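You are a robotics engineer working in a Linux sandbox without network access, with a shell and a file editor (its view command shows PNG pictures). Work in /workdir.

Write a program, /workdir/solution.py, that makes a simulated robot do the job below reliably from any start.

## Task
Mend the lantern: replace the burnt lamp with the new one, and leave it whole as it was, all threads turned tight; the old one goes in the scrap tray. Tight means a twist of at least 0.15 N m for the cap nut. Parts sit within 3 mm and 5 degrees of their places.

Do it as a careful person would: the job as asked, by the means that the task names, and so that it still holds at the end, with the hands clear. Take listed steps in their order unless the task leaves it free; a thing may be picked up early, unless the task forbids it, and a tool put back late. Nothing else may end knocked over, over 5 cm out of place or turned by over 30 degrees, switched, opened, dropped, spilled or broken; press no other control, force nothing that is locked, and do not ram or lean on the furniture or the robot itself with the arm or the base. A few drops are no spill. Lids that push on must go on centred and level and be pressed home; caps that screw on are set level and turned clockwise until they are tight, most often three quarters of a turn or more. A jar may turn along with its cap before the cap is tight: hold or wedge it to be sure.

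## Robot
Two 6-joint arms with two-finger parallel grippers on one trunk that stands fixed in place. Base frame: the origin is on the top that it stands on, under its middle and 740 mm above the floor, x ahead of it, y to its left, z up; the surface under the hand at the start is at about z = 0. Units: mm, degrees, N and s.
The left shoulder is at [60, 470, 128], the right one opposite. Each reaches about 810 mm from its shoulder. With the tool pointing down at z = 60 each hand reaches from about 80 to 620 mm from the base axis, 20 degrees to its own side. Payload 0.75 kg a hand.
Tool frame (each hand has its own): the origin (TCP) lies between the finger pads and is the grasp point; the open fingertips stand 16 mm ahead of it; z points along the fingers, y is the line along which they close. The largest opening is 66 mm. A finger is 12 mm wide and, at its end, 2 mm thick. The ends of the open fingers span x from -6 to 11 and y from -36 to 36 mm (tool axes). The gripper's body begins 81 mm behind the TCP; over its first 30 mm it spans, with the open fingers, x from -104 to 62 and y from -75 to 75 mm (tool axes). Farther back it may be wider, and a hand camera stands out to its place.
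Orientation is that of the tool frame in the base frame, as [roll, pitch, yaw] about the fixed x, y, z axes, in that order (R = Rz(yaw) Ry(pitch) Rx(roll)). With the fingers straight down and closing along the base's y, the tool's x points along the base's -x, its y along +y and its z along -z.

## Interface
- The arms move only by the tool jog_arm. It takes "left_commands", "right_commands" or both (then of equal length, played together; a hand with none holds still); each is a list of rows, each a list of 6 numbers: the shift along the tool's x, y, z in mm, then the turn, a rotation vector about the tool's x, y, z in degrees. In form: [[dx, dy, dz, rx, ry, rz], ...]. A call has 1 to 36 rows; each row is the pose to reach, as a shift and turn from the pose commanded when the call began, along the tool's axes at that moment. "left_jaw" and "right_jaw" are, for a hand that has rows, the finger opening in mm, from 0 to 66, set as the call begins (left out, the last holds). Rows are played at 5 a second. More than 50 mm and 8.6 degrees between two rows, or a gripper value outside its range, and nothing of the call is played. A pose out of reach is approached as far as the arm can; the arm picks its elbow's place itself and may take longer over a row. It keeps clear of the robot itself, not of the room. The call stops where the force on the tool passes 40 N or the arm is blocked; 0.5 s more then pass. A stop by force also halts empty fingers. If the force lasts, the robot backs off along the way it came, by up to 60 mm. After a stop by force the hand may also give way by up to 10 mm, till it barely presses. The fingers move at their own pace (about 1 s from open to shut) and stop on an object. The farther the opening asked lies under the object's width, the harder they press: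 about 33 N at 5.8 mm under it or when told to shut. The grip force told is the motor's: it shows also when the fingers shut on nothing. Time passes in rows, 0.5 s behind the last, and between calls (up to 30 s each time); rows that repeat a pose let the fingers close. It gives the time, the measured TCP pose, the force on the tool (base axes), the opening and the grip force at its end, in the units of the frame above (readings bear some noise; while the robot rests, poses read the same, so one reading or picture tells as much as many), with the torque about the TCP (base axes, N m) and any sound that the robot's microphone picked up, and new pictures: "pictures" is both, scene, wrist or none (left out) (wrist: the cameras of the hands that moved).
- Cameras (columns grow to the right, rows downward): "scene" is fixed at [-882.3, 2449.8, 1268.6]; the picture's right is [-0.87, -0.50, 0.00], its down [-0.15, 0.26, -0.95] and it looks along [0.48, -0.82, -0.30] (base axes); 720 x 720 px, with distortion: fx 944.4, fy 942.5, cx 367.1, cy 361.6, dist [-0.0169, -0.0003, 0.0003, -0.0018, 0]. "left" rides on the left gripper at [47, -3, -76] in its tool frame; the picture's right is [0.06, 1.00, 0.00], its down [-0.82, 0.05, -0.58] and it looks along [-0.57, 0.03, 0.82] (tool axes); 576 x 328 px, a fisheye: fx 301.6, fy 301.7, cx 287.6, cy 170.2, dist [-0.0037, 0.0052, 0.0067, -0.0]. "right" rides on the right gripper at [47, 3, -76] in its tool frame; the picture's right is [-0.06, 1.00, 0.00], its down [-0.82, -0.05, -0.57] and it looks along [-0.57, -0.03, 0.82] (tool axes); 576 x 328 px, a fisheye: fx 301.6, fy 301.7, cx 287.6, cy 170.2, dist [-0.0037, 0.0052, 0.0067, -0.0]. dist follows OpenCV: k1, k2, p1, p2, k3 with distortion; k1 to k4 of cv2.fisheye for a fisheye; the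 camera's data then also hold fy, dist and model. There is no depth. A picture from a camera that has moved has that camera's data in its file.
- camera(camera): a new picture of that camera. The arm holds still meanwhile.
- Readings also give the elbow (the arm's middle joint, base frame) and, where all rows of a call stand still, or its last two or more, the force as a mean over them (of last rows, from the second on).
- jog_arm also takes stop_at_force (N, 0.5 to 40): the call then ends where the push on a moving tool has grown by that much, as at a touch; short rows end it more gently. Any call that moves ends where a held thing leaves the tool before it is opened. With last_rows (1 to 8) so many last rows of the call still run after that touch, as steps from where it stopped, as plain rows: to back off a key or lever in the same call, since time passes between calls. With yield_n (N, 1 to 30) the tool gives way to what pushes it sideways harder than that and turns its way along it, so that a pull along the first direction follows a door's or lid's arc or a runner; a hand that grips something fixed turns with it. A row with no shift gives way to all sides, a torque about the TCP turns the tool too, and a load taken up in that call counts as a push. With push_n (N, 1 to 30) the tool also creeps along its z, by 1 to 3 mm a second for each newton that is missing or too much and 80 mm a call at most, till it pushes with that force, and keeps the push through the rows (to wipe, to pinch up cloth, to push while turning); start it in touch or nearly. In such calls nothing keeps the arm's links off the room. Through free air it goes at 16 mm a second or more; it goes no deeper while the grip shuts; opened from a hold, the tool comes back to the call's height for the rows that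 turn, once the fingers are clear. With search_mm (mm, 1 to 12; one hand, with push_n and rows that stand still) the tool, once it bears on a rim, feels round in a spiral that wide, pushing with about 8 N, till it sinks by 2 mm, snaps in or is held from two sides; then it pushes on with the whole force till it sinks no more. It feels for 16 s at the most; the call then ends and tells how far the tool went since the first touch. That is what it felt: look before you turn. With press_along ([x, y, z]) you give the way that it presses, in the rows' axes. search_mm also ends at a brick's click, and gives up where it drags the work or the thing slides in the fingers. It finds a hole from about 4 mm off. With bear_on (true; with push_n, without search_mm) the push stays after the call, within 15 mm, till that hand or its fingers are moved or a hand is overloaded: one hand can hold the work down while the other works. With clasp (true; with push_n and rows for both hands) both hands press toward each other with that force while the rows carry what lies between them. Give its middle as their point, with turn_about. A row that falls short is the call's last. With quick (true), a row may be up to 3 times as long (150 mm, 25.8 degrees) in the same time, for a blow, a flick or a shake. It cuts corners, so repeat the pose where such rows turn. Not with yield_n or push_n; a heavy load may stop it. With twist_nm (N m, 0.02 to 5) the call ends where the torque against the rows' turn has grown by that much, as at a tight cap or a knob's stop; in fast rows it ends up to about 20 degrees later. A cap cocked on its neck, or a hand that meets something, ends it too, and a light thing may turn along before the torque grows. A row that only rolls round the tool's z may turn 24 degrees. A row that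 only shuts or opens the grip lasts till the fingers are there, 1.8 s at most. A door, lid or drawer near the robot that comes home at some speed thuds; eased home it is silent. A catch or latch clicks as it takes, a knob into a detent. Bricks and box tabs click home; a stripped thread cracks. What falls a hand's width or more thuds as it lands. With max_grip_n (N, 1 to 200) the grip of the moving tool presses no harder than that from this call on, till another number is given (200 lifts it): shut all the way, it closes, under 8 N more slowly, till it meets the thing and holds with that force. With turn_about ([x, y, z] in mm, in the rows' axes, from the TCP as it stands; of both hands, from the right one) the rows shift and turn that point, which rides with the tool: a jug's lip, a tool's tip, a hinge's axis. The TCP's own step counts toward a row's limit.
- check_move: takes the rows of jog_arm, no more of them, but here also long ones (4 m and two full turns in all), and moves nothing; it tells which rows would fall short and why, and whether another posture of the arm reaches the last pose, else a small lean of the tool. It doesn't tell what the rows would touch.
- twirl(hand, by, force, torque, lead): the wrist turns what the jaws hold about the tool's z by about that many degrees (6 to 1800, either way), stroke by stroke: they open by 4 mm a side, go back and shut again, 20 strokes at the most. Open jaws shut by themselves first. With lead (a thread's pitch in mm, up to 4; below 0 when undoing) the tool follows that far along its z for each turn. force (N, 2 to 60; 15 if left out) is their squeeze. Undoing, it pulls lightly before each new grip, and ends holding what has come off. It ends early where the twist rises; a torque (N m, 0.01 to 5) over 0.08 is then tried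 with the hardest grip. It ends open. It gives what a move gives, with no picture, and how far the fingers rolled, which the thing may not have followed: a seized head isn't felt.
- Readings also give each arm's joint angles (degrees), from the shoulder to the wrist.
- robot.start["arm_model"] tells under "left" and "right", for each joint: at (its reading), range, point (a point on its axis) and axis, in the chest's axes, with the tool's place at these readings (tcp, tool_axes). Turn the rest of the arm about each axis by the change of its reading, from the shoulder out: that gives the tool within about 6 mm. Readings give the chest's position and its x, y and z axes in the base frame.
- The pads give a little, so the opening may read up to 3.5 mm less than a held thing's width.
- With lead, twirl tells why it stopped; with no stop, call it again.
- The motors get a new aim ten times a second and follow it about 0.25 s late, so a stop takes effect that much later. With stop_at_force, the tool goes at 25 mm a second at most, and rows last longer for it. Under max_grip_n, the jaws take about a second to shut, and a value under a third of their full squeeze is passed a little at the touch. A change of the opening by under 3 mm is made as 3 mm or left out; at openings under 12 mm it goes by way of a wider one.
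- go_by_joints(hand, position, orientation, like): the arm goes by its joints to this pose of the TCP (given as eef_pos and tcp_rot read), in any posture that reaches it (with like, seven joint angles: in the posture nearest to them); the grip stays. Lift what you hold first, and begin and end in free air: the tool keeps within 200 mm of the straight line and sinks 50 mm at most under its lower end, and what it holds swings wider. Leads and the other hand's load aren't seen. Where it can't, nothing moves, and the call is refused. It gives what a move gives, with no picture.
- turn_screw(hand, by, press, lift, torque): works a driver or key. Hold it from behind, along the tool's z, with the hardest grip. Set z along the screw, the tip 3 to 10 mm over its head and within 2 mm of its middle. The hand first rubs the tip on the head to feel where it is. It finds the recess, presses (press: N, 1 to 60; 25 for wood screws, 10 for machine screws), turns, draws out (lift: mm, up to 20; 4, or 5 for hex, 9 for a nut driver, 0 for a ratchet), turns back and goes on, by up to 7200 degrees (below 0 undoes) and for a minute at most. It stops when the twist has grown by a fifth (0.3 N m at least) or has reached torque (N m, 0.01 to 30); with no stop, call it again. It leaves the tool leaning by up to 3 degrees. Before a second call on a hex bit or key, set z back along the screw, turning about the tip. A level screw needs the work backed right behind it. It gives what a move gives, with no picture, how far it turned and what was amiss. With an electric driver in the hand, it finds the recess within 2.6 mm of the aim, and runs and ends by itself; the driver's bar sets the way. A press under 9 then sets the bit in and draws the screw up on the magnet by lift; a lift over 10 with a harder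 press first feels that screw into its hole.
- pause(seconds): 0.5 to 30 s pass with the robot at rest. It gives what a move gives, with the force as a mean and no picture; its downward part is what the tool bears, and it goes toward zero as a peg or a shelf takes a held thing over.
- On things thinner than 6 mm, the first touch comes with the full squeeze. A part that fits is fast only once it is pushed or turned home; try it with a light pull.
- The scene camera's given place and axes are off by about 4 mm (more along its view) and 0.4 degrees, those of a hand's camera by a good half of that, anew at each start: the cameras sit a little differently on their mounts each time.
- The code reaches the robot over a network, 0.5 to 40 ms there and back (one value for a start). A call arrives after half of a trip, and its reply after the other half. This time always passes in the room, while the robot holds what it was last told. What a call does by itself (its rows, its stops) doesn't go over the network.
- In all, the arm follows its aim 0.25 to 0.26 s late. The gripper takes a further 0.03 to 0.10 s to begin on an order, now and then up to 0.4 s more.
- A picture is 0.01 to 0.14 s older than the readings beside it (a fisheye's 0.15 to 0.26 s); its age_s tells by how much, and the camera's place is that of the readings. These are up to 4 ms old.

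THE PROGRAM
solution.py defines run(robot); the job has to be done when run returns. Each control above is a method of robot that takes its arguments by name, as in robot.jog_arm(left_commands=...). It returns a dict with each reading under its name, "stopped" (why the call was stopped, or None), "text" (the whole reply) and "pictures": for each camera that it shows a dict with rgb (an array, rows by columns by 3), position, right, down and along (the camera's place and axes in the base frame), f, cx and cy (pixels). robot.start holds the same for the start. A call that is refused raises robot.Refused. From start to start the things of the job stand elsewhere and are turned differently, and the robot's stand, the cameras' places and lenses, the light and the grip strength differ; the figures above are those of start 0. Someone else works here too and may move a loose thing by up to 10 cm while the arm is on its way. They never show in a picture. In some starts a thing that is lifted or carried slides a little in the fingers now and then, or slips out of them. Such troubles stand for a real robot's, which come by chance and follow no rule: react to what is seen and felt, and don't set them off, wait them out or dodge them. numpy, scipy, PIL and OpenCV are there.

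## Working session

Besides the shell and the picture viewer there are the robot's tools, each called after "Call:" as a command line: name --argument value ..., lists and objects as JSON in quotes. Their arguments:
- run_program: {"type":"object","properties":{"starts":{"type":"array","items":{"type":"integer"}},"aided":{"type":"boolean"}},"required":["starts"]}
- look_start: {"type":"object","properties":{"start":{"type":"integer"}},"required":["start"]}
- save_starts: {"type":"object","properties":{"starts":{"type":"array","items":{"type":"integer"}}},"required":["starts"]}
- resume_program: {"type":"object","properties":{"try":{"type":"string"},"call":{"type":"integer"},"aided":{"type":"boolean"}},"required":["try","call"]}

Start 0 reads:
time_s: 0.0
left_eef_pos: [298.0, 190.3, 264.2]
left_tcp_rot: [179.3, -0.4, 179.8]
left_contact_force: [-0.3, 0.2, 0.0]
left_torque: [0.0, -0.01, 0.04]
left_grip_width: 66.1
left_finger_force: 0.2
left_joint angles: [49.7, 2.5, 0.0, 80.1, -0.2, 98.3, 49.4]
left_elbow: [107.1, 415.0, 425.0]
right_eef_pos: [341.5, -86.3, 262.7]
right_tcp_rot: [-179.3, -0.7, -179.7]
right_contact_force: [0.5, -0.3, 0.3]
right_torque: [0.0, -0.03, 0.02]
right_grip_width: 66.1
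right_finger_force: 0.1
right_joint angles: [53.7, 28.8, 0.0, 41.7, 0.2, 110.5, 53.4]
right_elbow: [176.9, -312.1, 362.0]
chest position: [0.1, -0.1, 127.9]
chest axes: [[1.0, -0.0002, 0.0], [0.0002, 1.0, 0.0], [0.0, 0.0, 1.0]]
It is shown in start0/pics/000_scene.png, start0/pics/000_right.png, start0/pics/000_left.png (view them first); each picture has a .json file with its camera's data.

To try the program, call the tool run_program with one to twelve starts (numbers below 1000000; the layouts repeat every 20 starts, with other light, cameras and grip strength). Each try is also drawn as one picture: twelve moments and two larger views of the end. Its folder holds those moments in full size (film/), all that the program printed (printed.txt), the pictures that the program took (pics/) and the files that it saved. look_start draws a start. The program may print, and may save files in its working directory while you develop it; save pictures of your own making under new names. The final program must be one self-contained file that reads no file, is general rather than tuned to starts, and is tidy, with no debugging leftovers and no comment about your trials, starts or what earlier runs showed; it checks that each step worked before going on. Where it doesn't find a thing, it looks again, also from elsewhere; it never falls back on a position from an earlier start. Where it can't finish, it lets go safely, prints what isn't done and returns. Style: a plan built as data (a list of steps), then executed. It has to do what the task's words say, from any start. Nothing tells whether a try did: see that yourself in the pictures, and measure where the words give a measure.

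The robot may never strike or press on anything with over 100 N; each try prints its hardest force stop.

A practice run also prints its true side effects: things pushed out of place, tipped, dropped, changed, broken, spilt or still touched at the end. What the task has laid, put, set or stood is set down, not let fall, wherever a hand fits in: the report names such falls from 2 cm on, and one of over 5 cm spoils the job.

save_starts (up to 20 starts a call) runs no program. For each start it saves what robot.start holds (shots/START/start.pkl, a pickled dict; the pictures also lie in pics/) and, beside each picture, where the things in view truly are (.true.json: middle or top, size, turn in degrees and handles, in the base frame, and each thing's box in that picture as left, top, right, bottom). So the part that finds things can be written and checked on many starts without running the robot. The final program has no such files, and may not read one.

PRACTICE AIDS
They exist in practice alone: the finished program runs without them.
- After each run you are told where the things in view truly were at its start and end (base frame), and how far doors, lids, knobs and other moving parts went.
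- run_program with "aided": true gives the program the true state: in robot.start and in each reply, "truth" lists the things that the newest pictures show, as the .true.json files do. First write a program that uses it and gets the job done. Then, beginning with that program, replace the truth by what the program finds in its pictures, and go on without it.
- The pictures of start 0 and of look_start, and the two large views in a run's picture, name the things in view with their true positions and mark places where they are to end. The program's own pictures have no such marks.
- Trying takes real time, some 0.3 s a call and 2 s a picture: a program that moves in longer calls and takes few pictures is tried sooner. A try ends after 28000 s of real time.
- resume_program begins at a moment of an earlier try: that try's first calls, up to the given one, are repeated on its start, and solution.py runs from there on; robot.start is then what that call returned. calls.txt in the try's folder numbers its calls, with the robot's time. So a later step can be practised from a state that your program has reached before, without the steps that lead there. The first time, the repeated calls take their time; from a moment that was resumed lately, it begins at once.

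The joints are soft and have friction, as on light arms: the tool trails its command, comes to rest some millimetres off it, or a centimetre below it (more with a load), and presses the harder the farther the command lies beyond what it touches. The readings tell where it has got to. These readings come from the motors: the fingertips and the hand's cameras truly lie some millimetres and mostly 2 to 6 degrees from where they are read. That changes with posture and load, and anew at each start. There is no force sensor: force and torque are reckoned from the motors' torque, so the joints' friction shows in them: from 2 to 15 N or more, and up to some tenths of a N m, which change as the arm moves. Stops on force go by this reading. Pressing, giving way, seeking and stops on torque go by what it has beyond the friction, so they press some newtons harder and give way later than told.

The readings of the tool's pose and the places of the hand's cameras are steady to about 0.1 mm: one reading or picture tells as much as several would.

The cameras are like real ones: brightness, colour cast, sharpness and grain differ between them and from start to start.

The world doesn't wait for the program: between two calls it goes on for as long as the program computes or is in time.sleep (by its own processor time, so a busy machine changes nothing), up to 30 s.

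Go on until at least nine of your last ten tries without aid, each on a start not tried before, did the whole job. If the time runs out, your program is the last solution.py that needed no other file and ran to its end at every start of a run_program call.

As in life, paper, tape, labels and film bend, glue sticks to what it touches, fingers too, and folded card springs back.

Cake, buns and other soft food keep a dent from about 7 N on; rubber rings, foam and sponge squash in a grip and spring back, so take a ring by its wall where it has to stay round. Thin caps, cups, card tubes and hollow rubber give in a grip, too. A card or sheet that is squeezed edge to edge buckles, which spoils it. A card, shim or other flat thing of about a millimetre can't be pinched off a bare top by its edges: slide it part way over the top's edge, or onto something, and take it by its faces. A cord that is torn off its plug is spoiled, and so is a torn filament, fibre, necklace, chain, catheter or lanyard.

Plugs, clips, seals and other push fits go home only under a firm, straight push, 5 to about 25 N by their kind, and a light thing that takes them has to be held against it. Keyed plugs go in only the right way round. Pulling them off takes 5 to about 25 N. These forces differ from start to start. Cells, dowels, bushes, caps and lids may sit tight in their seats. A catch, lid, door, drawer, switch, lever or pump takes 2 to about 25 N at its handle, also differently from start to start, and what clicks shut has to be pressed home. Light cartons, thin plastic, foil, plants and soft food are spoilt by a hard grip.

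```bash
cd /workdir; ls -laR . | head -50; cat start0/pics/*.json; nproc; free -g; python3 -c "import cv2, scipy, numpy; print(cv2.__version__, scipy.__version__, numpy.__version__)"
```

```text
.:
total 16
drwxr-xr-x  4 agent agent 4096 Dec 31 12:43 .
drwxr-xr-x 22 root  root  4096 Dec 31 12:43 ..
drwxr-xr-x  2 agent agent 4096 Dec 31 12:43 pics
drwxr-xr-x  3 agent agent 4096 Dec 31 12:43 start0

./pics:
total 8
drwxr-xr-x 2 agent agent 4096 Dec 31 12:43 .
drwxr-xr-x 4 agent agent 4096 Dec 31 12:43 ..

./start0:
total 12
drwxr-xr-x 3 agent agent 4096 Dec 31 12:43 .
drwxr-xr-x 4 agent agent 4096 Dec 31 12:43 ..
drwxr-xr-x 2 agent agent 4096 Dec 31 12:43 pics

./start0/pics:
total 1300
drwxr-xr-x 2 agent agent   4096 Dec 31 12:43 .
drwxr-xr-x 3 agent agent   4096 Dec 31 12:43 ..
-rw-r--r-- 1 agent agent    268 Jan  1  1970 000_left.json
-rw-r--r-- 1 agent agent 241078 Jan  1  1970 000_left.png
-rw-r--r-- 1 agent agent    271 Jan  1  1970 000_right.json
-rw-r--r-- 1 agent agent 231247 Jan  1  1970 000_right.png
-rw-r--r-- 1 agent agent    278 Jan  1  1970 000_scene.json
-rw-r--r-- 1 agent agent 834716 Jan  1  1970 000_scene.png
{"position": [251.6, 186.0, 339.8], "right": [-0.055, 0.9983, 0.0141], "down": [0.8202, 0.0371, 0.5709], "along": [0.5694, 0.0429, -0.8209], "f": 301.6, "cx": 287.6, "cy": 170.2, "fy": 301.7, "dist": [-0.0037, 0.0052, 0.0067, -0.0], "model": "fisheye", "age_s": 0.188}{"position": [295.7, -82.4, 338.8], "right": [0.0551, 0.9984, -0.0122], "down": [0.8236, -0.0386, 0.5659], "along": [0.5645, -0.0413, -0.8244], "f": 301.6, "cx": 287.6, "cy": 170.2, "fy": 301.7, "dist": [-0.0037, 0.0052, 0.0067, -0.0], "model": "fisheye", "age_s": 0.186}{"position": [-882.3, 2449.8, 1268.6], "right": [-0.8655, -0.5008, 0.0], "down": [-0.1518, 0.2623, -0.953], "along":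 [0.4773, -0.8248, -0.3031], "f": 944.4, "cx": 367.1, "cy": 361.6, "fy": 942.5, "dist": [-0.0169, -0.0003, 0.0003, -0.0018, 0], "model": "radial", "age_s": 0.069}2
               total        used        free      shared  buff/cache   available
Mem:               3           0           3           0           0           3
Swap:              0           0           0
4.12.0 1.16.1 2.3.5
```

View /workdir/start0/pics/000_scene.png

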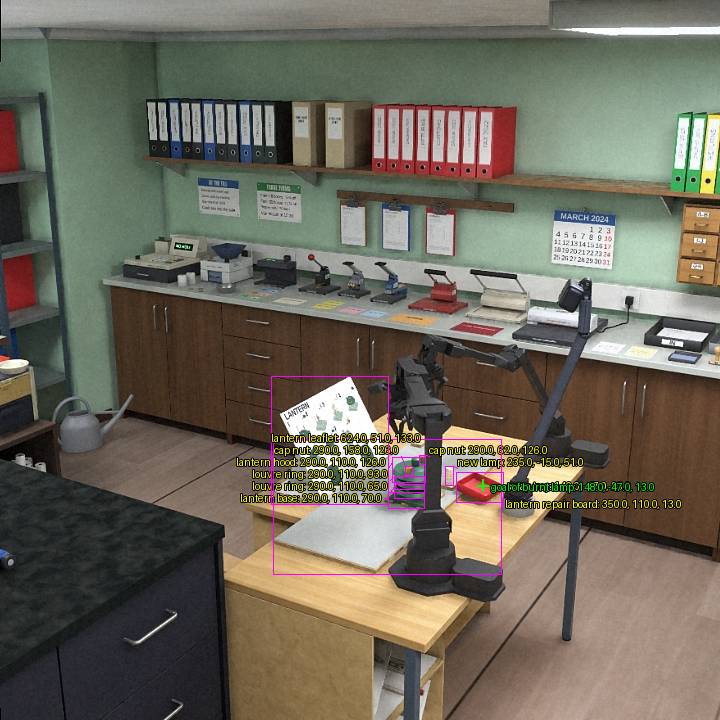

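View /workdir/start0/pics/000_right.png

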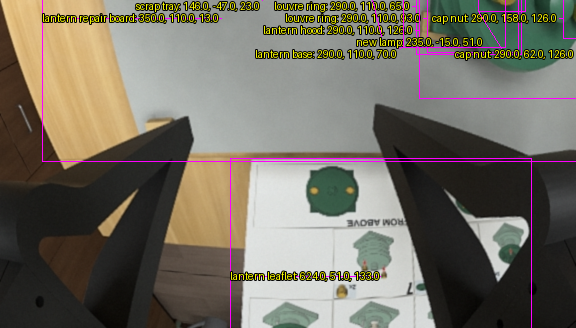

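View /workdir/start0/pics/000_left.png

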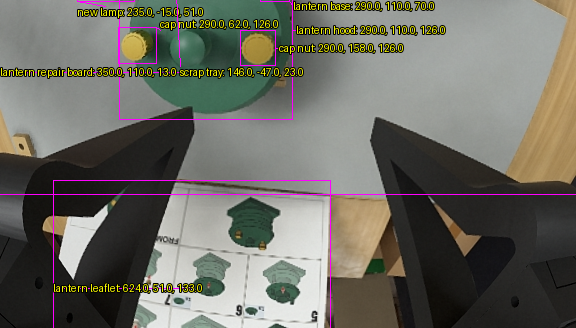

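Call:
save_starts --starts '[0,1,2,3,4,5,6,7,8,9,10,11,12,13,14,15,16,17,18,19]'

```text
shots/0: start.pkl, pics/000_scene.true.json, pics/000_right.true.json, pics/000_left.true.json
shots/1: start.pkl, pics/000_scene.true.json, pics/000_right.true.json, pics/000_left.true.json
shots/2: start.pkl, pics/000_scene.true.json, pics/000_right.true.json, pics/000_left.true.json
shots/3: start.pkl, pics/000_scene.true.json, pics/000_right.true.json, pics/000_left.true.json
shots/4: start.pkl, pics/000_scene.true.json, pics/000_right.true.json, pics/000_left.true.json
shots/5: start.pkl, pics/000_scene.true.json, pics/000_right.true.json, pics/000_left.true.json
shots/6: start.pkl, pics/000_scene.true.json, pics/000_right.true.json, pics/000_left.true.json
shots/7: start.pkl, pics/000_scene.true.json, pics/000_right.true.json, pics/000_left.true.json
shots/8: start.pkl, pics/000_scene.true.json, pics/000_right.true.json, pics/000_left.true.json
shots/9: start.pkl, pics/000_scene.true.json, pics/000_right.true.json, pics/000_left.true.json
shots/10: start.pkl, pics/000_scene.true.json, pics/000_right.true.json, pics/000_left.true.json
shots/11: start.pkl, pics/000_scene.true.json, pics/000_right.true.json, pics/000_left.true.json
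shots/12: start.pkl, pics/000_scene.true.json, pics/000_right.true.json, pics/000_left.true.json
shots/13: start.pkl, pics/000_scene.true.json, pics/000_right.true.json, pics/000_left.true.json
shots/14: start.pkl, pics/000_scene.true.json, pics/000_right.true.json, pics/000_left.true.json
shots/15: start.pkl, pics/000_scene.true.json, pics/000_right.true.json, pics/000_left.true.json
shots/16: start.pkl, pics/000_scene.true.json, pics/000_right.true.json, pics/000_left.true.json
shots/17: start.pkl, pics/000_scene.true.json, pics/000_right.true.json, pics/000_left.true.json
shots/18: start.pkl, pics/000_scene.true.json, pics/000_right.true.json, pics/000_left.true.json
shots/19: start.pkl, pics/000_scene.true.json, pics/000_right.true.json, pics/000_left.true.json
```

```bash
cd /workdir; ls shots/0 shots/0/pics; cat shots/0/pics/000_scene.true.json; echo; cat shots/0/pics/000_left.true.json; echo; python3 -c "
import pickle
d=pickle.load(open('shots/0/start.pkl','rb'))
for k,v in d.items():
    if k=='pictures':
        for c,p in v.items(): print(c,{a:(b if a!='rgb' else b.shape) for a,b in p.items()})
    else: print(k,':',v)
"
```

```text
shots/0:
pics
start.pkl

shots/0/pics:
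000_left.json
000_left.png
000_left.true.json
000_right.json
000_right.png
000_right.true.json
000_scene.json
000_scene.png
000_scene.true.json
{"time_s": 0.0, "things": [{"name": "louvre ring", "centre": [290.0, 110.0, 65.0], "size": [130.0, 130.0, 39.0], "yaw": -90.0, "tilt": 0, "foot_top_z": [45.0, 84.0], "box": [394, 484, 424, 498]}, {"name": "louvre ring", "centre": [290.0, 110.0, 93.0], "size": [130.0, 130.0, 39.0], "yaw": -90.0, "tilt": 0, "foot_top_z": [73.0, 112.0], "box": [394, 476, 424, 489]}, {"name": "lantern hood", "centre": [290.0, 110.0, 126.0], "size": [142.0, 142.0, 50.0], "yaw": -90.0, "tilt": 0, "foot_top_z": [101.0, 151.0], "box": [392, 457, 425, 482]}, {"name": "new lamp", "centre": [235.0, -15.0, 51.0], "size": [23.0, 23.0, 63.0], "yaw": -90.0, "tilt": 0, "foot_top_z": [19.0, 82.0], "box": [445, 466, 453, 485]}, {"name": "cap nut", "centre": [290.0, 158.0, 126.0], "size": [22.0, 22.0, 22.0], "yaw": -90.0, "tilt": 0, "foot_top_z": [115.0, 137.0], "box": [405, 466, 412, 475]}, {"name": "cap nut", "centre": [290.0, 62.0, 126.0], "size": [22.0, 22.0, 22.0], "yaw": -90.0, "tilt": 0, "foot_top_z": [115.0, 137.0], "box": [419, 455, 425, 464]}, {"name": "scrap tray", "top": [148.0, -47.0, 13.0], "size": [100.0, 100.0], "yaw": 82.0}, {"name": "lantern base", "centre": [290.0, 110.0, 70.0], "size": [120.0, 120.0, 112.0], "yaw": -90.0, "tilt": 0, "foot_top_z": [14.0, 126.0], "box": [388, 492, 424, 508]}, {"name": "lantern repair board", "centre": [350.0, 110.0, 13.0], "size": [860.0, 330.0, 26.0], "yaw": -90.0, "tilt": 0, "foot_top_z": [0.0, 26.0], "box": [273, 439, 501, 574]}, {"name": "scrap tray", "centre": [146.0, -47.0, 23.0], "size": [110.0, 110.0, 28.0], "yaw": 82.0, "tilt": 8, "foot_top_z": [0.0, 45.0], "box": [456, 472, 503, 502]}, {"name": "lantern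 leaflet", "centre": [624.0, 51.0, 133.0], "size": [420.0, 193.0, 265.0], "yaw": -89.0, "tilt": 0, "foot_top_z": [0.0, 265.0], "box": [271, 376, 388, 504]}]}
{"time_s": 0.0, "things": [{"name": "louvre ring", "centre": [290.0, 110.0, 65.0], "size": [130.0, 130.0, 39.0], "yaw": -90.0, "tilt": 0, "foot_top_z": [45.0, 84.0]}, {"name": "louvre ring", "centre": [290.0, 110.0, 93.0], "size": [130.0, 130.0, 39.0], "yaw": -90.0, "tilt": 0, "foot_top_z": [73.0, 112.0]}, {"name": "lantern hood", "centre": [290.0, 110.0, 126.0], "size": [142.0, 142.0, 50.0], "yaw": -90.0, "tilt": 0, "foot_top_z": [101.0, 151.0], "box": [119, -53, 292, 119]}, {"name": "new lamp", "centre": [235.0, -15.0, 51.0], "size": [23.0, 23.0, 63.0], "yaw": -90.0, "tilt": 0, "foot_top_z": [19.0, 82.0], "box": [77, -40, 134, 1]}, {"name": "cap nut", "centre": [290.0, 158.0, 126.0], "size": [22.0, 22.0, 22.0], "yaw": -90.0, "tilt": 0, "foot_top_z": [115.0, 137.0], "box": [240, 30, 275, 65]}, {"name": "cap nut", "centre": [290.0, 62.0, 126.0], "size": [22.0, 22.0, 22.0], "yaw": -90.0, "tilt": 0, "foot_top_z": [115.0, 137.0], "box": [118, 27, 156, 63]}, {"name": "scrap tray", "top": [148.0, -47.0, 13.0], "size": [100.0, 100.0], "yaw": 82.0}, {"name": "lantern base", "centre": [290.0, 110.0, 70.0], "size": [120.0, 120.0, 112.0], "yaw": -90.0, "tilt": 0, "foot_top_z": [14.0, 126.0], "box": [260, -31, 289, 1]}, {"name": "lantern repair board", "centre": [350.0, 110.0, 13.0], "size": [860.0, 330.0, 26.0], "yaw": -90.0, "tilt": 0, "foot_top_z": [0.0, 26.0], "box": [-60, -48, 586, 194]}, {"name": "scrap tray", "centre": [146.0, -47.0, 23.0], "size": [110.0, 110.0, 28.0], "yaw": 82.0, "tilt": 8, "foot_top_z": [0.0, 45.0], "box": [12, -165, 176, -6]}, {"name": "lantern leaflet", "centre": [624.0, 51.0, 133.0], "size": [420.0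, 193.0, 265.0], "yaw": -89.0, "tilt": 0, "foot_top_z": [0.0, 265.0], "box": [53, 180, 330, 398]}]}
stopped : None
text : time_s: 0.0
left_eef_pos: [298.0, 190.3, 264.2]
left_tcp_rot: [179.3, -0.4, 179.8]
left_contact_force: [-0.3, 0.2, 0.0]
left_torque: [0.0, -0.01, 0.04]
left_grip_width: 66.1
left_finger_force: 0.2
left_joint angles: [49.7, 2.5, 0.0, 80.1, -0.2, 98.3, 49.4]
left_elbow: [107.1, 415.0, 425.0]
right_eef_pos: [341.5, -86.3, 262.7]
right_tcp_rot: [-179.3, -0.7, -179.7]
right_contact_force: [0.5, -0.3, 0.3]
right_torque: [0.0, -0.03, 0.02]
right_grip_width: 66.1
right_finger_force: 0.1
right_joint angles: [53.7, 28.8, 0.0, 41.7, 0.2, 110.5, 53.4]
right_elbow: [176.9, -312.1, 362.0]
chest position: [0.1, -0.1, 127.9]
chest axes: [[1.0, -0.0002, 0.0], [0.0002, 1.0, 0.0], [0.0, 0.0, 1.0]]
time_s : 0.0
left_eef_pos : [298.0, 190.3, 264.2]
left_tcp_rot : [179.3, -0.4, 179.8]
left_contact_force : [-0.3, 0.2, 0.0]
left_torque : [0.0, -0.01, 0.04]
left_grip_width : 66.1
left_finger_force : 0.2
left_joint angles : [49.7, 2.5, 0.0, 80.1, -0.2, 98.3, 49.4]
left_elbow : [107.1, 415.0, 425.0]
right_eef_pos : [341.5, -86.3, 262.7]
right_tcp_rot : [-179.3, -0.7, -179.7]
right_contact_force : [0.5, -0.3, 0.3]
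right_torque : [0.0, -0.03, 0.02]
right_grip_width : 66.1
right_finger_force : 0.1
right_joint angles : [53.7, 28.8, 0.0, 41.7, 0.2, 110.5, 53.4]
right_elbow : [176.9, -312.1, 362.0]
chest position : [0.1, -0.1, 127.9]
chest axes : [[1.0, -0.0002, 0.0], [0.0002, 1.0, 0.0], [0.0, 0.0, 1.0]]
scene {'position': array([-882.3, 2449.8, 1268.6]), 'right': array([-0.8655, -0.5008,  0.    ]), 'down': array([-0.1518,  0.2623, -0.953 ]), 'along': array([ 0.4773, -0.8248, -0.3031]), 'f': 944.4, 'cx': 367.1, 'cy': 361.6, 'fy': 942.5, 'dist': array([-0.0169, -0.0003,  0.0003, -0.0018,  0.    ]), 'model': 'radial', 'age_s': 0.069, 'rgb': (720, 720, 3)}
right {'position': array([295.7, -82.4, 338.8]), 'right': array([ 0.0551,  0.9984, -0.0122]), 'down': array([ 0.8236, -0.0386,  0.5659]), 'along': array([ 0.5645, -0.0413, -0.8244]), 'f': 301.6, 'cx': 287.6, 'cy': 170.2, 'fy': 301.7, 'dist': array([-0.0037,  0.0052,  0.0067, -0.    ]), 'model': 'fisheye', 'age_s': 0.186, 'rgb': (328, 576, 3)}
left {'position': array([251.6, 186. , 339.8]), 'right': array([-0.055 ,  0.9983,  0.0141]), 'down': array([0.8202, 0.0371, 0.5709]), 'along': array([ 0.5694,  0.0429, -0.8209]), 'f': 301.6, 'cx': 287.6, 'cy': 170.2, 'fy': 301.7, 'dist': array([-0.0037,  0.0052,  0.0067, -0.    ]), 'model': 'fisheye', 'age_s': 0.188, 'rgb': (328, 576, 3)}
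arm_model : {'left': {'at': [49.71, 2.5, 0.01, 80.08, -0.16, 98.25, 49.43], 'range': [[-175.0, 175.0], [-104.0, 70.0], [0.0, 0.0], [2.0, 178.0], [-175.0, 175.0], [-105.0, 126.0], [-175.0, 175.0]], 'point': [[60.0, 470.0, -48.0], [60.0, 470.0, 0.0], [60.0, 470.0, 0.0], [106.9, 414.7, 297.2], [235.2, 263.4, 323.0], [299.3, 187.7, 335.9], [298.6, 189.1, 231.2]], 'axis': [[0.0, 0.0, -1.0], [0.7627, 0.6467, 0.0], [0.0, 0.0, 0.0], [0.7627, 0.6467, 0.0], [-0.6413, 0.7563, -0.1291], [0.7625, 0.647, 0.0027], [0.0073, -0.0128, 0.9999]], 'slides': [False, False, False, False, False, False, False], 'tcp': [297.9, 190.3, 136.2], 'tool_axes': [[-1.0, 0.0036, 0.0066], [0.0036, 0.9999, 0.0128], [-0.0065, 0.0128, -0.9999]]}, 'right': {'at': [53.65, 28.81, 0.0, 41.68, 0.19, 110.51, 53.36], 'range': [[-175.0, 175.0], [-104.0, 70.0], [0.0, 0.0], [2.0, 178.0], [-175.0, 175.0], [-105.0, 126.0], [-175.0, 175.0]], 'point': [[60.0, -470.0, -48.0], [60.0, -470.0, 0.0], [60.0, -470.0, 0.0], [176.6, -311.5, 234.2], [288.3, -159.7, 301.0], [344.2, -83.7, 334.4], [342.8, -85.0, 229.6]], 'axis': [[0.0, 0.0, 1.0], [-0.8055, 0.5926, 0.0], [0.0, 0.0, 0.0], [-0.8055, 0.5926, 0.0], [0.5586, 0.7592, 0.3339], [-0.8061, 0.5917, 0.0032], [-0.013, -0.0123, -0.9998]], 'slides': [False, False, False, False, False, False, False], 'tcp': [341.7, -86.2, 134.6], 'tool_axes': [[-0.9999, -0.0055, 0.0123], [-0.0056, 0.9999, -0.0122], [-0.0122, -0.0123, -0.9999]]}}
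```

```bash
cd /workdir; python3 -c "
import json,pickle
for s in range(20):
    t=json.load(open(f'shots/{s}/pics/000_scene.true.json'))['things']
    d=pickle.load(open(f'shots/{s}/start.pkl','rb'))
    print('---',s,d['left_eef_pos'],d['right_eef_pos'],d['pictures']['scene']['position'],d['chest position'], d['arm_model']['left']['point'][1], d['arm_model']['right']['point'][1])
    for x in t:
        print('   ',x['name'],x.get('centre',x.get('top')),x['size'],x['yaw'],x.get('tilt'),x.get('foot_top_z'))
"
```

```text
--- 0 [298.0, 190.3, 264.2] [341.5, -86.3, 262.7] [-882.3 2449.8 1268.6] [0.1, -0.1, 127.9] [60.0, 470.0, 0.0] [60.0, -470.0, 0.0]
    louvre ring [290.0, 110.0, 65.0] [130.0, 130.0, 39.0] -90.0 0 [45.0, 84.0]
    louvre ring [290.0, 110.0, 93.0] [130.0, 130.0, 39.0] -90.0 0 [73.0, 112.0]
    lantern hood [290.0, 110.0, 126.0] [142.0, 142.0, 50.0] -90.0 0 [101.0, 151.0]
    new lamp [235.0, -15.0, 51.0] [23.0, 23.0, 63.0] -90.0 0 [19.0, 82.0]
    cap nut [290.0, 158.0, 126.0] [22.0, 22.0, 22.0] -90.0 0 [115.0, 137.0]
    cap nut [290.0, 62.0, 126.0] [22.0, 22.0, 22.0] -90.0 0 [115.0, 137.0]
    scrap tray [148.0, -47.0, 13.0] [100.0, 100.0] 82.0 None None
    lantern base [290.0, 110.0, 70.0] [120.0, 120.0, 112.0] -90.0 0 [14.0, 126.0]
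    lantern repair board [350.0, 110.0, 13.0] [860.0, 330.0, 26.0] -90.0 0 [0.0, 26.0]
    scrap tray [146.0, -47.0, 23.0] [110.0, 110.0, 28.0] 82.0 8 [0.0, 45.0]
    lantern leaflet [624.0, 51.0, 133.0] [420.0, 193.0, 265.0] -89.0 0 [0.0, 265.0]
--- 1 [333.7, 251.7, 263.8] [341.0, -90.2, 262.7] [-96.7  10.  647.4] [-0.0, 0.1, 128.0] [60.0, 470.0, 0.0] [60.0, -470.0, 0.0]
    louvre ring [290.0, 110.0, 65.0] [130.0, 130.0, 39.0] -90.0 0 [45.0, 84.0]
    louvre ring [290.0, 110.0, 93.0] [130.0, 130.0, 39.0] -90.0 0 [73.0, 112.0]
    lantern hood [290.0, 110.0, 126.0] [142.0, 142.0, 50.0] -90.0 0 [101.0, 151.0]
    new lamp [235.0, -15.0, 51.0] [23.0, 23.0, 63.0] -90.0 0 [19.0, 82.0]
    cap nut [290.0, 158.0, 126.0] [22.0, 22.0, 22.0] -90.0 0 [115.0, 137.0]
    cap nut [290.0, 62.0, 126.0] [22.0, 22.0, 22.0] -90.0 0 [115.0, 137.0]
    scrap tray [221.0, -114.0, 18.0] [100.0, 100.0] 80.0 None None
    scrap tray [221.0, -114.0, 28.0] [110.0, 110.0, 28.0] 80.0 0 [14.0, 42.0]
    lantern base [290.0, 110.0, 70.0] [120.0, 120.0, 112.0] -90.0 0 [14.0, 126.0]
    lantern repair board [350.0, 110.0, 13.0] [860.0, 330.0, 26.0] -90.0 0 [0.0, 26.0]
    lantern leaflet [620.0, 110.0, 133.0] [420.0, 193.0, 265.0] -90.0 0 [0.0, 265.0]
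--- 2 [304.2, 178.9, 263.6] [334.2, -112.4, 263.0] [-408.4 1390.6  998.4] [0.1, -0.0, 127.9] [60.0, 470.0, 0.0] [60.0, -470.0, 0.0]
    louvre ring [290.0, 110.0, 65.0] [130.0, 130.0, 39.0] -90.0 0 [45.0, 84.0]
    louvre ring [290.0, 110.0, 93.0] [130.0, 130.0, 39.0] -90.0 0 [73.0, 112.0]
    lantern hood [290.0, 110.0, 126.0] [142.0, 142.0, 50.0] -90.0 0 [101.0, 151.0]
    new lamp [235.0, -15.0, 51.0] [23.0, 23.0, 63.0] -90.0 0 [19.0, 82.0]
    cap nut [290.0, 158.0, 126.0] [22.0, 22.0, 22.0] -90.0 0 [115.0, 137.0]
    cap nut [290.0, 62.0, 126.0] [22.0, 22.0, 22.0] -90.0 0 [115.0, 137.0]
    scrap tray [265.0, -150.0, 18.0] [100.0, 100.0] -90.0 None None
    lantern base [290.0, 110.0, 70.0] [120.0, 120.0, 112.0] -90.0 0 [14.0, 126.0]
    scrap tray [265.0, -150.0, 28.0] [110.0, 110.0, 28.0] -90.0 0 [14.0, 42.0]
    lantern repair board [350.0, 110.0, 13.0] [860.0, 330.0, 26.0] -90.0 0 [0.0, 26.0]
    lantern leaflet [622.0, 86.0, 133.0] [420.0, 193.0, 265.0] -90.0 0 [0.0, 265.0]
--- 3 [325.6, 136.1, 264.0] [336.0, -108.1, 262.9] [-87.5 -14.8 658. ] [-0.1, 0.1, 127.9] [60.0, 470.0, 0.0] [60.0, -470.0, 0.0]
    louvre ring [290.0, 60.0, 65.0] [130.0, 130.0, 39.0] -90.0 0 [45.0, 84.0]
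    louvre ring [290.0, 60.0, 93.0] [130.0, 130.0, 39.0] -90.0 0 [73.0, 112.0]
    lantern hood [290.0, 60.0, 126.0] [142.0, 142.0, 50.0] -90.0 0 [101.0, 151.0]
    new lamp [235.0, -65.0, 51.0] [23.0, 23.0, 63.0] -90.0 0 [19.0, 82.0]
    cap nut [290.0, 108.0, 126.0] [22.0, 22.0, 22.0] -90.0 0 [115.0, 137.0]
    cap nut [290.0, 12.0, 126.0] [22.0, 22.0, 22.0] -90.0 0 [115.0, 137.0]
    scrap tray [265.0, -200.0, 18.0] [100.0, 100.0] -90.0 None None
    lantern base [290.0, 60.0, 70.0] [120.0, 120.0, 112.0] -90.0 0 [14.0, 126.0]
    scrap tray [265.0, -200.0, 28.0] [110.0, 110.0, 28.0] -90.0 0 [14.0, 42.0]
    lantern repair board [350.0, 60.0, 13.0] [860.0, 330.0, 26.0] -90.0 0 [0.0, 26.0]
    lantern leaflet [620.0, 60.0, 133.0] [420.0, 193.0, 265.0] -90.0 0 [0.0, 265.0]
--- 4 [310.2, 169.6, 285.1] [274.8, -88.4, 301.4] [ 36.  893.5 624.7] [-0.1, 0.2, 128.1] [60.0, 470.0, 0.0] [60.0, -470.0, 0.0]
    louvre ring [290.0, 110.0, 65.0] [130.0, 130.0, 39.0] -90.0 0 [45.0, 84.0]
    louvre ring [290.0, 110.0, 93.0] [130.0, 130.0, 39.0] -90.0 0 [73.0, 112.0]
    lantern hood [290.0, 110.0, 126.0] [142.0, 142.0, 50.0] -90.0 0 [101.0, 151.0]
    new lamp [235.0, -15.0, 51.0] [23.0, 23.0, 63.0] -90.0 0 [19.0, 82.0]
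    cap nut [290.0, 158.0, 126.0] [22.0, 22.0, 22.0] -90.0 0 [115.0, 137.0]
    cap nut [290.0, 62.0, 126.0] [22.0, 22.0, 22.0] -90.0 0 [115.0, 137.0]
    scrap tray [265.0, -150.0, 18.0] [100.0, 100.0] -90.0 None None
    lantern base [290.0, 110.0, 70.0] [120.0, 120.0, 112.0] -90.0 0 [14.0, 126.0]
    lantern repair board [350.0, 110.0, 13.0] [860.0, 330.0, 26.0] -90.0 0 [0.0, 26.0]
    scrap tray [265.0, -150.0, 28.0] [110.0, 110.0, 28.0] -90.0 0 [14.0, 42.0]
    lantern leaflet [620.0, 110.0, 133.0] [420.0, 193.0, 265.0] -90.0 0 [0.0, 265.0]
--- 5 [331.2, 120.5, 263.3] [326.1, -133.9, 263.1] [-94.8   0.8 648.5] [0.1, 0.1, 128.0] [60.0, 470.0, 0.0] [60.0, -470.0, 0.0]
    louvre ring [290.0, 60.0, 65.0] [130.0, 130.0, 39.0] -90.0 0 [45.0, 84.0]
    louvre ring [290.0, 60.0, 93.0] [130.0, 130.0, 39.0] -90.0 0 [73.0, 112.0]
    lantern hood [290.0, 60.0, 126.0] [142.0, 142.0, 50.0] -90.0 0 [101.0, 151.0]
    new lamp [235.0, -65.0, 51.0] [23.0, 23.0, 63.0] -90.0 0 [19.0, 82.0]
    cap nut [290.0, 108.0, 126.0] [22.0, 22.0, 22.0] -90.0 0 [115.0, 137.0]
    cap nut [290.0, 12.0, 126.0] [22.0, 22.0, 22.0] -90.0 0 [115.0, 137.0]
    scrap tray [265.0, -200.0, 18.0] [100.0, 100.0] -90.0 None None
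    lantern base [290.0, 60.0, 70.0] [120.0, 120.0, 112.0] -90.0 0 [14.0, 126.0]
    scrap tray [265.0, -200.0, 28.0] [110.0, 110.0, 28.0] -90.0 0 [14.0, 42.0]
    lantern repair board [350.0, 60.0, 13.0] [860.0, 330.0, 26.0] -90.0 0 [0.0, 26.0]
    lantern leaflet [620.0, 60.0, 133.0] [420.0, 193.0, 265.0] -90.0 0 [0.0, 265.0]
--- 6 [311.4, 166.6, 263.6] [286.1, -37.2, 262.6] [-82.1  -9.  664. ] [-0.1, 0.0, 128.1] [60.0, 470.0, 0.0] [60.0, -470.0, 0.0]
    louvre ring [290.0, 110.0, 65.0] [130.0, 130.0, 39.0] -90.0 0 [45.0, 84.0]
    louvre ring [290.0, 110.0, 93.0] [130.0, 130.0, 39.0] -90.0 0 [73.0, 112.0]
    lantern hood [290.0, 110.0, 126.0] [142.0, 142.0, 50.0] -90.0 0 [101.0, 151.0]
    new lamp [235.0, -15.0, 51.0] [23.0, 23.0, 63.0] -90.0 0 [19.0, 82.0]
    cap nut [290.0, 158.0, 126.0] [22.0, 22.0, 22.0] -90.0 0 [115.0, 137.0]
    cap nut [290.0, 62.0, 126.0] [22.0, 22.0, 22.0] -90.0 0 [115.0, 137.0]
    scrap tray [265.0, -150.0, 18.0] [100.0, 100.0] -90.0 None None
    lantern base [290.0, 110.0, 70.0] [120.0, 120.0, 112.0] -90.0 0 [14.0, 126.0]
    lantern repair board [350.0, 110.0, 13.0] [860.0, 330.0, 26.0] -90.0 0 [0.0, 26.0]
    scrap tray [265.0, -150.0, 28.0] [110.0, 110.0, 28.0] -90.0 0 [14.0, 42.0]
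    lantern leaflet [620.0, 110.0, 133.0] [420.0, 193.0, 265.0] -90.0 0 [0.0, 265.0]
--- 7 [267.0, 109.5, 288.1] [333.8, -112.3, 262.7] [-843.2 1739.7  700.1] [0.1, -0.0, 128.0] [60.0, 470.0, 0.0] [60.0, -470.0, 0.0]
    louvre ring [290.0, 60.0, 65.0] [130.0, 130.0, 39.0] -90.0 0 [45.0, 84.0]
    louvre ring [290.0, 60.0, 93.0] [130.0, 130.0, 39.0] -90.0 0 [73.0, 112.0]
    lantern hood [290.0, 60.0, 126.0] [142.0, 142.0, 50.0] -90.0 0 [101.0, 151.0]
    new lamp [235.0, -65.0, 51.0] [23.0, 23.0, 63.0] -90.0 0 [19.0, 82.0]
    cap nut [290.0, 108.0, 126.0] [22.0, 22.0, 22.0] -90.0 0 [115.0, 137.0]
    cap nut [290.0, 12.0, 126.0] [22.0, 22.0, 22.0] -90.0 0 [115.0, 137.0]
    scrap tray [265.0, -200.0, 18.0] [100.0, 100.0] -90.0 None None
    scrap tray [265.0, -200.0, 28.0] [110.0, 110.0, 28.0] -90.0 0 [14.0, 42.0]
    lantern base [290.0, 60.0, 70.0] [120.0, 120.0, 112.0] -90.0 0 [14.0, 126.0]
    lantern repair board [350.0, 60.0, 13.0] [860.0, 330.0, 26.0] -90.0 0 [0.0, 26.0]
    lantern leaflet [620.0, 60.0, 133.0] [420.0, 193.0, 265.0] -90.0 0 [0.0, 265.0]
--- 8 [305.9, 176.8, 264.2] [285.9, -42.2, 263.0] [-93.9  -5.2 649.5] [0.1, -0.1, 128.0] [60.0, 470.0, 0.0] [60.0, -470.0, 0.0]
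    louvre ring [290.0, 110.0, 65.0] [130.0, 130.0, 39.0] -90.0 0 [45.0, 84.0]
    louvre ring [290.0, 110.0, 93.0] [130.0, 130.0, 39.0] -90.0 0 [73.0, 112.0]
    lantern hood [290.0, 110.0, 126.0] [142.0, 142.0, 50.0] -90.0 0 [101.0, 151.0]
    new lamp [235.0, -15.0, 51.0] [23.0, 23.0, 63.0] -90.0 0 [19.0, 82.0]
    cap nut [290.0, 158.0, 126.0] [22.0, 22.0, 22.0] -90.0 0 [115.0, 137.0]
    cap nut [290.0, 62.0, 126.0] [22.0, 22.0, 22.0] -90.0 0 [115.0, 137.0]
    scrap tray [265.0, -150.0, 18.0] [100.0, 100.0] -90.0 None None
    lantern base [290.0, 110.0, 70.0] [120.0, 120.0, 112.0] -90.0 0 [14.0, 126.0]
    scrap tray [265.0, -150.0, 28.0] [110.0, 110.0, 28.0] -90.0 0 [14.0, 42.0]
    lantern repair board [350.0, 110.0, 13.0] [860.0, 330.0, 26.0] -90.0 0 [0.0, 26.0]
    lantern leaflet [620.0, 110.0, 133.0] [420.0, 193.0, 265.0] -90.0 0 [0.0, 265.0]
--- 9 [344.0, 237.9, 264.1] [335.8, -108.7, 262.8] [-80.8  -8.1 665.8] [-0.2, -0.0, 128.0] [60.0, 470.0, 0.0] [60.0, -470.0, 0.0]
    louvre ring [290.0, 110.0, 65.0] [130.0, 130.0, 39.0] -90.0 0 [45.0, 84.0]
    louvre ring [290.0, 110.0, 93.0] [130.0, 130.0, 39.0] -90.0 0 [73.0, 112.0]
    lantern hood [290.0, 110.0, 126.0] [142.0, 142.0, 50.0] -90.0 0 [101.0, 151.0]
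    new lamp [235.0, -15.0, 51.0] [23.0, 23.0, 63.0] -90.0 0 [19.0, 82.0]
    cap nut [290.0, 158.0, 126.0] [22.0, 22.0, 22.0] -90.0 0 [115.0, 137.0]
    cap nut [290.0, 62.0, 126.0] [22.0, 22.0, 22.0] -90.0 0 [115.0, 137.0]
    scrap tray [265.0, -150.0, 18.0] [100.0, 100.0] -90.0 None None
    scrap tray [265.0, -150.0, 28.0] [110.0, 110.0, 28.0] -90.0 0 [14.0, 42.0]
    lantern base [290.0, 110.0, 70.0] [120.0, 120.0, 112.0] -90.0 0 [14.0, 126.0]
    lantern repair board [350.0, 110.0, 13.0] [860.0, 330.0, 26.0] -90.0 0 [0.0, 26.0]
    lantern leaflet [620.0, 110.0, 133.0] [420.0, 193.0, 265.0] -90.0 0 [0.0, 265.0]
--- 10 [284.1, 211.2, 315.0] [334.8, -109.9, 262.8] [-86.   -3.3 658.2] [0.0, -0.1, 128.1] [60.0, 470.0, 0.0] [60.0, -470.0, 0.0]
    louvre ring [290.0, 110.0, 65.0] [130.0, 130.0, 39.0] -90.0 0 [45.0, 84.0]
    louvre ring [290.0, 110.0, 93.0] [130.0, 130.0, 39.0] -90.0 0 [73.0, 112.0]
    lantern hood [290.0, 110.0, 126.0] [142.0, 142.0, 50.0] -90.0 0 [101.0, 151.0]
    new lamp [235.0, -15.0, 51.0] [23.0, 23.0, 63.0] -90.0 0 [19.0, 82.0]
    cap nut [290.0, 158.0, 126.0] [22.0, 22.0, 22.0] -90.0 0 [115.0, 137.0]
    cap nut [290.0, 62.0, 126.0] [22.0, 22.0, 22.0] -90.0 0 [115.0, 137.0]
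    scrap tray [265.0, -150.0, 18.0] [100.0, 100.0] -90.0 None None
    scrap tray [265.0, -150.0, 28.0] [110.0, 110.0, 28.0] -90.0 0 [14.0, 42.0]
    lantern base [290.0, 110.0, 70.0] [120.0, 120.0, 112.0] -90.0 0 [14.0, 126.0]
    lantern repair board [350.0, 110.0, 13.0] [860.0, 330.0, 26.0] -90.0 0 [0.0, 26.0]
    lantern leaflet [620.0, 110.0, 133.0] [420.0, 193.0, 265.0] -90.0 0 [0.0, 265.0]
--- 11 [343.1, 238.6, 264.2] [341.1, -90.3, 262.5] [-8.000e-01  8.731e+02  5.722e+02] [-0.0, 0.1, 127.9] [60.0, 470.0, 0.0] [60.0, -470.0, 0.0]
    louvre ring [290.0, 110.0, 65.0] [130.0, 130.0, 39.0] -90.0 0 [45.0, 84.0]
    louvre ring [290.0, 110.0, 93.0] [130.0, 130.0, 39.0] -90.0 0 [73.0, 112.0]
    lantern hood [290.0, 110.0, 126.0] [142.0, 142.0, 50.0] -90.0 0 [101.0, 151.0]
    new lamp [235.0, -15.0, 51.0] [23.0, 23.0, 63.0] -90.0 0 [19.0, 82.0]
    cap nut [290.0, 158.0, 126.0] [22.0, 22.0, 22.0] -90.0 0 [115.0, 137.0]
    cap nut [290.0, 62.0, 126.0] [22.0, 22.0, 22.0] -90.0 0 [115.0, 137.0]
    scrap tray [265.0, -150.0, 18.0] [100.0, 100.0] -90.0 None None
    scrap tray [265.0, -150.0, 28.0] [110.0, 110.0, 28.0] -90.0 0 [14.0, 42.0]
    lantern base [290.0, 110.0, 70.0] [120.0, 120.0, 112.0] -90.0 0 [14.0, 126.0]
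    lantern repair board [350.0, 110.0, 13.0] [860.0, 330.0, 26.0] -90.0 0 [0.0, 26.0]
    lantern leaflet [620.0, 110.0, 133.0] [420.0, 193.0, 265.0] -90.0 0 [0.0, 265.0]
--- 12 [297.1, 191.5, 263.7] [277.2, -79.0, 286.2] [-84.8  -2.8 659.7] [0.0, 0.0, 128.1] [60.0, 470.0, 0.0] [60.0, -470.0, 0.0]
    louvre ring [290.0, 110.0, 65.0] [130.0, 130.0, 39.0] -90.0 0 [45.0, 84.0]
    louvre ring [290.0, 110.0, 93.0] [130.0, 130.0, 39.0] -90.0 0 [73.0, 112.0]
    lantern hood [290.0, 110.0, 126.0] [142.0, 142.0, 50.0] -90.0 0 [101.0, 151.0]
    new lamp [235.0, -15.0, 51.0] [23.0, 23.0, 63.0] -90.0 0 [19.0, 82.0]
    cap nut [290.0, 158.0, 126.0] [22.0, 22.0, 22.0] -90.0 0 [115.0, 137.0]
    cap nut [290.0, 62.0, 126.0] [22.0, 22.0, 22.0] -90.0 0 [115.0, 137.0]
    scrap tray [265.0, -150.0, 18.0] [100.0, 100.0] -90.0 None None
    lantern base [290.0, 110.0, 70.0] [120.0, 120.0, 112.0] -90.0 0 [14.0, 126.0]
    lantern repair board [350.0, 110.0, 13.0] [860.0, 330.0, 26.0] -90.0 0 [0.0, 26.0]
    scrap tray [265.0, -150.0, 28.0] [110.0, 110.0, 28.0] -90.0 0 [14.0, 42.0]
    lantern leaflet [620.0, 110.0, 133.0] [420.0, 193.0, 265.0] -90.0 0 [0.0, 265.0]
--- 13 [313.7, 162.8, 264.3] [337.2, -104.1, 262.9] [-100.6   10.1  644. ] [0.1, -0.1, 128.0] [60.0, 470.0, 0.0] [60.0, -470.0, 0.0]
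    louvre ring [290.0, 110.0, 65.0] [130.0, 130.0, 39.0] -90.0 0 [45.0, 84.0]
    louvre ring [290.0, 110.0, 93.0] [130.0, 130.0, 39.0] -90.0 0 [73.0, 112.0]
    lantern hood [290.0, 110.0, 126.0] [142.0, 142.0, 50.0] -90.0 0 [101.0, 151.0]
    new lamp [235.0, -15.0, 51.0] [23.0, 23.0, 63.0] -90.0 0 [19.0, 82.0]
    cap nut [290.0, 158.0, 126.0] [22.0, 22.0, 22.0] -90.0 0 [115.0, 137.0]
    cap nut [290.0, 62.0, 126.0] [22.0, 22.0, 22.0] -90.0 0 [115.0, 137.0]
    scrap tray [265.0, -150.0, 18.0] [100.0, 100.0] -90.0 None None
    lantern base [290.0, 110.0, 70.0] [120.0, 120.0, 112.0] -90.0 0 [14.0, 126.0]
    scrap tray [265.0, -150.0, 28.0] [110.0, 110.0, 28.0] -90.0 0 [14.0, 42.0]
    lantern repair board [350.0, 110.0, 13.0] [860.0, 330.0, 26.0] -90.0 0 [0.0, 26.0]
    lantern leaflet [620.0, 110.0, 133.0] [420.0, 193.0, 265.0] -90.0 0 [0.0, 265.0]
--- 14 [296.1, 193.3, 264.5] [281.8, -60.1, 263.0] [-81.2  11.6 665.9] [-0.0, -0.1, 128.1] [60.0, 470.0, 0.0] [60.0, -470.0, 0.0]
    louvre ring [290.0, 110.0, 65.0] [130.0, 130.0, 39.0] -90.0 0 [45.0, 84.0]
    louvre ring [290.0, 110.0, 93.0] [130.0, 130.0, 39.0] -90.0 0 [73.0, 112.0]
    lantern hood [290.0, 110.0, 126.0] [142.0, 142.0, 50.0] -90.0 0 [101.0, 151.0]
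    new lamp [235.0, -15.0, 51.0] [23.0, 23.0, 63.0] -90.0 0 [19.0, 82.0]
    cap nut [290.0, 158.0, 126.0] [22.0, 22.0, 22.0] -90.0 0 [115.0, 137.0]
    cap nut [290.0, 62.0, 126.0] [22.0, 22.0, 22.0] -90.0 0 [115.0, 137.0]
    scrap tray [265.0, -150.0, 18.0] [100.0, 100.0] -90.0 None None
    lantern base [290.0, 110.0, 70.0] [120.0, 120.0, 112.0] -90.0 0 [14.0, 126.0]
    scrap tray [265.0, -150.0, 28.0] [110.0, 110.0, 28.0] -90.0 0 [14.0, 42.0]
    lantern repair board [350.0, 110.0, 13.0] [860.0, 330.0, 26.0] -90.0 0 [0.0, 26.0]
    lantern leaflet [620.0, 110.0, 133.0] [420.0, 193.0, 265.0] -90.0 0 [0.0, 265.0]
--- 15 [301.1, 184.9, 263.9] [285.4, -44.7, 262.6] [-794.9 2488.9 1181. ] [0.0, 0.0, 128.1] [60.0, 470.0, 0.0] [60.0, -470.0, 0.0]
    louvre ring [290.0, 110.0, 65.0] [130.0, 130.0, 39.0] -90.0 0 [45.0, 84.0]
    louvre ring [290.0, 110.0, 93.0] [130.0, 130.0, 39.0] -90.0 0 [73.0, 112.0]
    lantern hood [290.0, 110.0, 126.0] [142.0, 142.0, 50.0] -90.0 0 [101.0, 151.0]
    new lamp [235.0, -15.0, 51.0] [23.0, 23.0, 63.0] -90.0 0 [19.0, 82.0]
    cap nut [290.0, 158.0, 126.0] [22.0, 22.0, 22.0] -90.0 0 [115.0, 137.0]
    cap nut [290.0, 62.0, 126.0] [22.0, 22.0, 22.0] -90.0 0 [115.0, 137.0]
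    scrap tray [265.0, -150.0, 18.0] [100.0, 100.0] -90.0 None None
    lantern base [290.0, 110.0, 70.0] [120.0, 120.0, 112.0] -90.0 0 [14.0, 126.0]
    scrap tray [265.0, -150.0, 28.0] [110.0, 110.0, 28.0] -90.0 0 [14.0, 42.0]
    lantern repair board [350.0, 110.0, 13.0] [860.0, 330.0, 26.0] -90.0 0 [0.0, 26.0]
    lantern leaflet [620.0, 110.0, 133.0] [420.0, 193.0, 265.0] -90.0 0 [0.0, 265.0]
--- 16 [312.2, 165.3, 263.5] [342.0, -87.2, 262.1] [-868.6 1623.7 1182.9] [-0.1, 0.1, 128.1] [60.0, 470.0, 0.0] [60.0, -470.0, 0.0]
    louvre ring [290.0, 110.0, 65.0] [130.0, 130.0, 39.0] -90.0 0 [45.0, 84.0]
    louvre ring [290.0, 110.0, 93.0] [130.0, 130.0, 39.0] -90.0 0 [73.0, 112.0]
    lantern hood [290.0, 110.0, 126.0] [142.0, 142.0, 50.0] -90.0 0 [101.0, 151.0]
    new lamp [235.0, -15.0, 51.0] [23.0, 23.0, 63.0] -90.0 0 [19.0, 82.0]
    cap nut [290.0, 158.0, 126.0] [22.0, 22.0, 22.0] -90.0 0 [115.0, 137.0]
    cap nut [290.0, 62.0, 126.0] [22.0, 22.0, 22.0] -90.0 0 [115.0, 137.0]
    scrap tray [265.0, -150.0, 18.0] [100.0, 100.0] -90.0 None None
    lantern base [290.0, 110.0, 70.0] [120.0, 120.0, 112.0] -90.0 0 [14.0, 126.0]
    scrap tray [265.0, -150.0, 28.0] [110.0, 110.0, 28.0] -90.0 0 [14.0, 42.0]
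    lantern repair board [350.0, 110.0, 13.0] [860.0, 330.0, 26.0] -90.0 0 [0.0, 26.0]
    lantern leaflet [620.0, 110.0, 133.0] [420.0, 193.0, 265.0] -90.0 0 [0.0, 265.0]
--- 17 [305.9, 176.9, 264.0] [280.3, -70.1, 294.4] [-87.3  -1.6 649. ] [0.1, 0.1, 128.1] [60.0, 470.0, 0.0] [60.0, -470.0, 0.0]
    louvre ring [290.0, 110.0, 65.0] [130.0, 130.0, 39.0] -90.0 0 [45.0, 84.0]
    louvre ring [290.0, 110.0, 93.0] [130.0, 130.0, 39.0] -90.0 0 [73.0, 112.0]
    lantern hood [290.0, 110.0, 126.0] [142.0, 142.0, 50.0] -90.0 0 [101.0, 151.0]
    new lamp [235.0, -15.0, 51.0] [23.0, 23.0, 63.0] -90.0 0 [19.0, 82.0]
    cap nut [290.0, 158.0, 126.0] [22.0, 22.0, 22.0] -90.0 0 [115.0, 137.0]
    cap nut [290.0, 62.0, 126.0] [22.0, 22.0, 22.0] -90.0 0 [115.0, 137.0]
    scrap tray [265.0, -150.0, 18.0] [100.0, 100.0] -90.0 None None
    lantern base [290.0, 110.0, 70.0] [120.0, 120.0, 112.0] -90.0 0 [14.0, 126.0]
    lantern repair board [350.0, 110.0, 13.0] [860.0, 330.0, 26.0] -90.0 0 [0.0, 26.0]
    scrap tray [265.0, -150.0, 28.0] [110.0, 110.0, 28.0] -90.0 0 [14.0, 42.0]
    lantern leaflet [620.0, 110.0, 133.0] [420.0, 193.0, 265.0] -90.0 0 [0.0, 265.0]
--- 18 [298.3, 189.6, 264.4] [283.3, -56.2, 262.7] [-89.1   2.8 654.4] [0.2, -0.1, 128.0] [60.0, 470.0, 0.0] [60.0, -470.0, 0.0]
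    louvre ring [290.0, 110.0, 65.0] [130.0, 130.0, 39.0] -90.0 0 [45.0, 84.0]
    louvre ring [290.0, 110.0, 93.0] [130.0, 130.0, 39.0] -90.0 0 [73.0, 112.0]
    lantern hood [290.0, 110.0, 126.0] [142.0, 142.0, 50.0] -90.0 0 [101.0, 151.0]
    new lamp [235.0, -15.0, 51.0] [23.0, 23.0, 63.0] -90.0 0 [19.0, 82.0]
    cap nut [290.0, 158.0, 126.0] [22.0, 22.0, 22.0] -90.0 0 [115.0, 137.0]
    cap nut [290.0, 62.0, 126.0] [22.0, 22.0, 22.0] -90.0 0 [115.0, 137.0]
    scrap tray [265.0, -150.0, 18.0] [100.0, 100.0] -90.0 None None
    lantern base [290.0, 110.0, 70.0] [120.0, 120.0, 112.0] -90.0 0 [14.0, 126.0]
    scrap tray [265.0, -150.0, 28.0] [110.0, 110.0, 28.0] -90.0 0 [14.0, 42.0]
    lantern repair board [350.0, 110.0, 13.0] [860.0, 330.0, 26.0] -90.0 0 [0.0, 26.0]
    lantern leaflet [620.0, 110.0, 133.0] [420.0, 193.0, 265.0] -90.0 0 [0.0, 265.0]
--- 19 [300.3, 186.9, 264.3] [277.5, -80.2, 286.2] [-87.4  -9.9 657.2] [-0.0, -0.1, 128.0] [60.0, 470.0, 0.0] [60.0, -470.0, 0.0]
    louvre ring [290.0, 110.0, 65.0] [130.0, 130.0, 39.0] -90.0 0 [45.0, 84.0]
    louvre ring [290.0, 110.0, 93.0] [130.0, 130.0, 39.0] -90.0 0 [73.0, 112.0]
    lantern hood [290.0, 110.0, 126.0] [142.0, 142.0, 50.0] -90.0 0 [101.0, 151.0]
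    new lamp [235.0, -15.0, 51.0] [23.0, 23.0, 63.0] -90.0 0 [19.0, 82.0]
    cap nut [290.0, 158.0, 126.0] [22.0, 22.0, 22.0] -90.0 0 [115.0, 137.0]
    cap nut [290.0, 62.0, 126.0] [22.0, 22.0, 22.0] -90.0 0 [115.0, 137.0]
    scrap tray [265.0, -150.0, 18.0] [100.0, 100.0] -90.0 None None
    lantern base [290.0, 110.0, 70.0] [120.0, 120.0, 112.0] -90.0 0 [14.0, 126.0]
    lantern repair board [350.0, 110.0, 13.0] [860.0, 330.0, 26.0] -90.0 0 [0.0, 26.0]
    scrap tray [265.0, -150.0, 28.0] [110.0, 110.0, 28.0] -90.0 0 [14.0, 42.0]
    lantern leaflet [620.0, 110.0, 133.0] [420.0, 193.0, 265.0] -90.0 0 [0.0, 265.0]
```

```bash
cd /workdir; mkdir -p tmp; python3 -c "
import cv2,numpy as np
for n,r in enumerate([range(0,5),range(5,10),range(10,15),range(15,20)]):
    rows=[np.hstack([cv2.imread(f'shots/{s}/pics/000_{c}.png')[::-1,::-1] for c in ['left','right']]) for s in r]
    cv2.imwrite(f'tmp/m{n}.png',np.vstack(rows))
"
```

```text
(no output)
```

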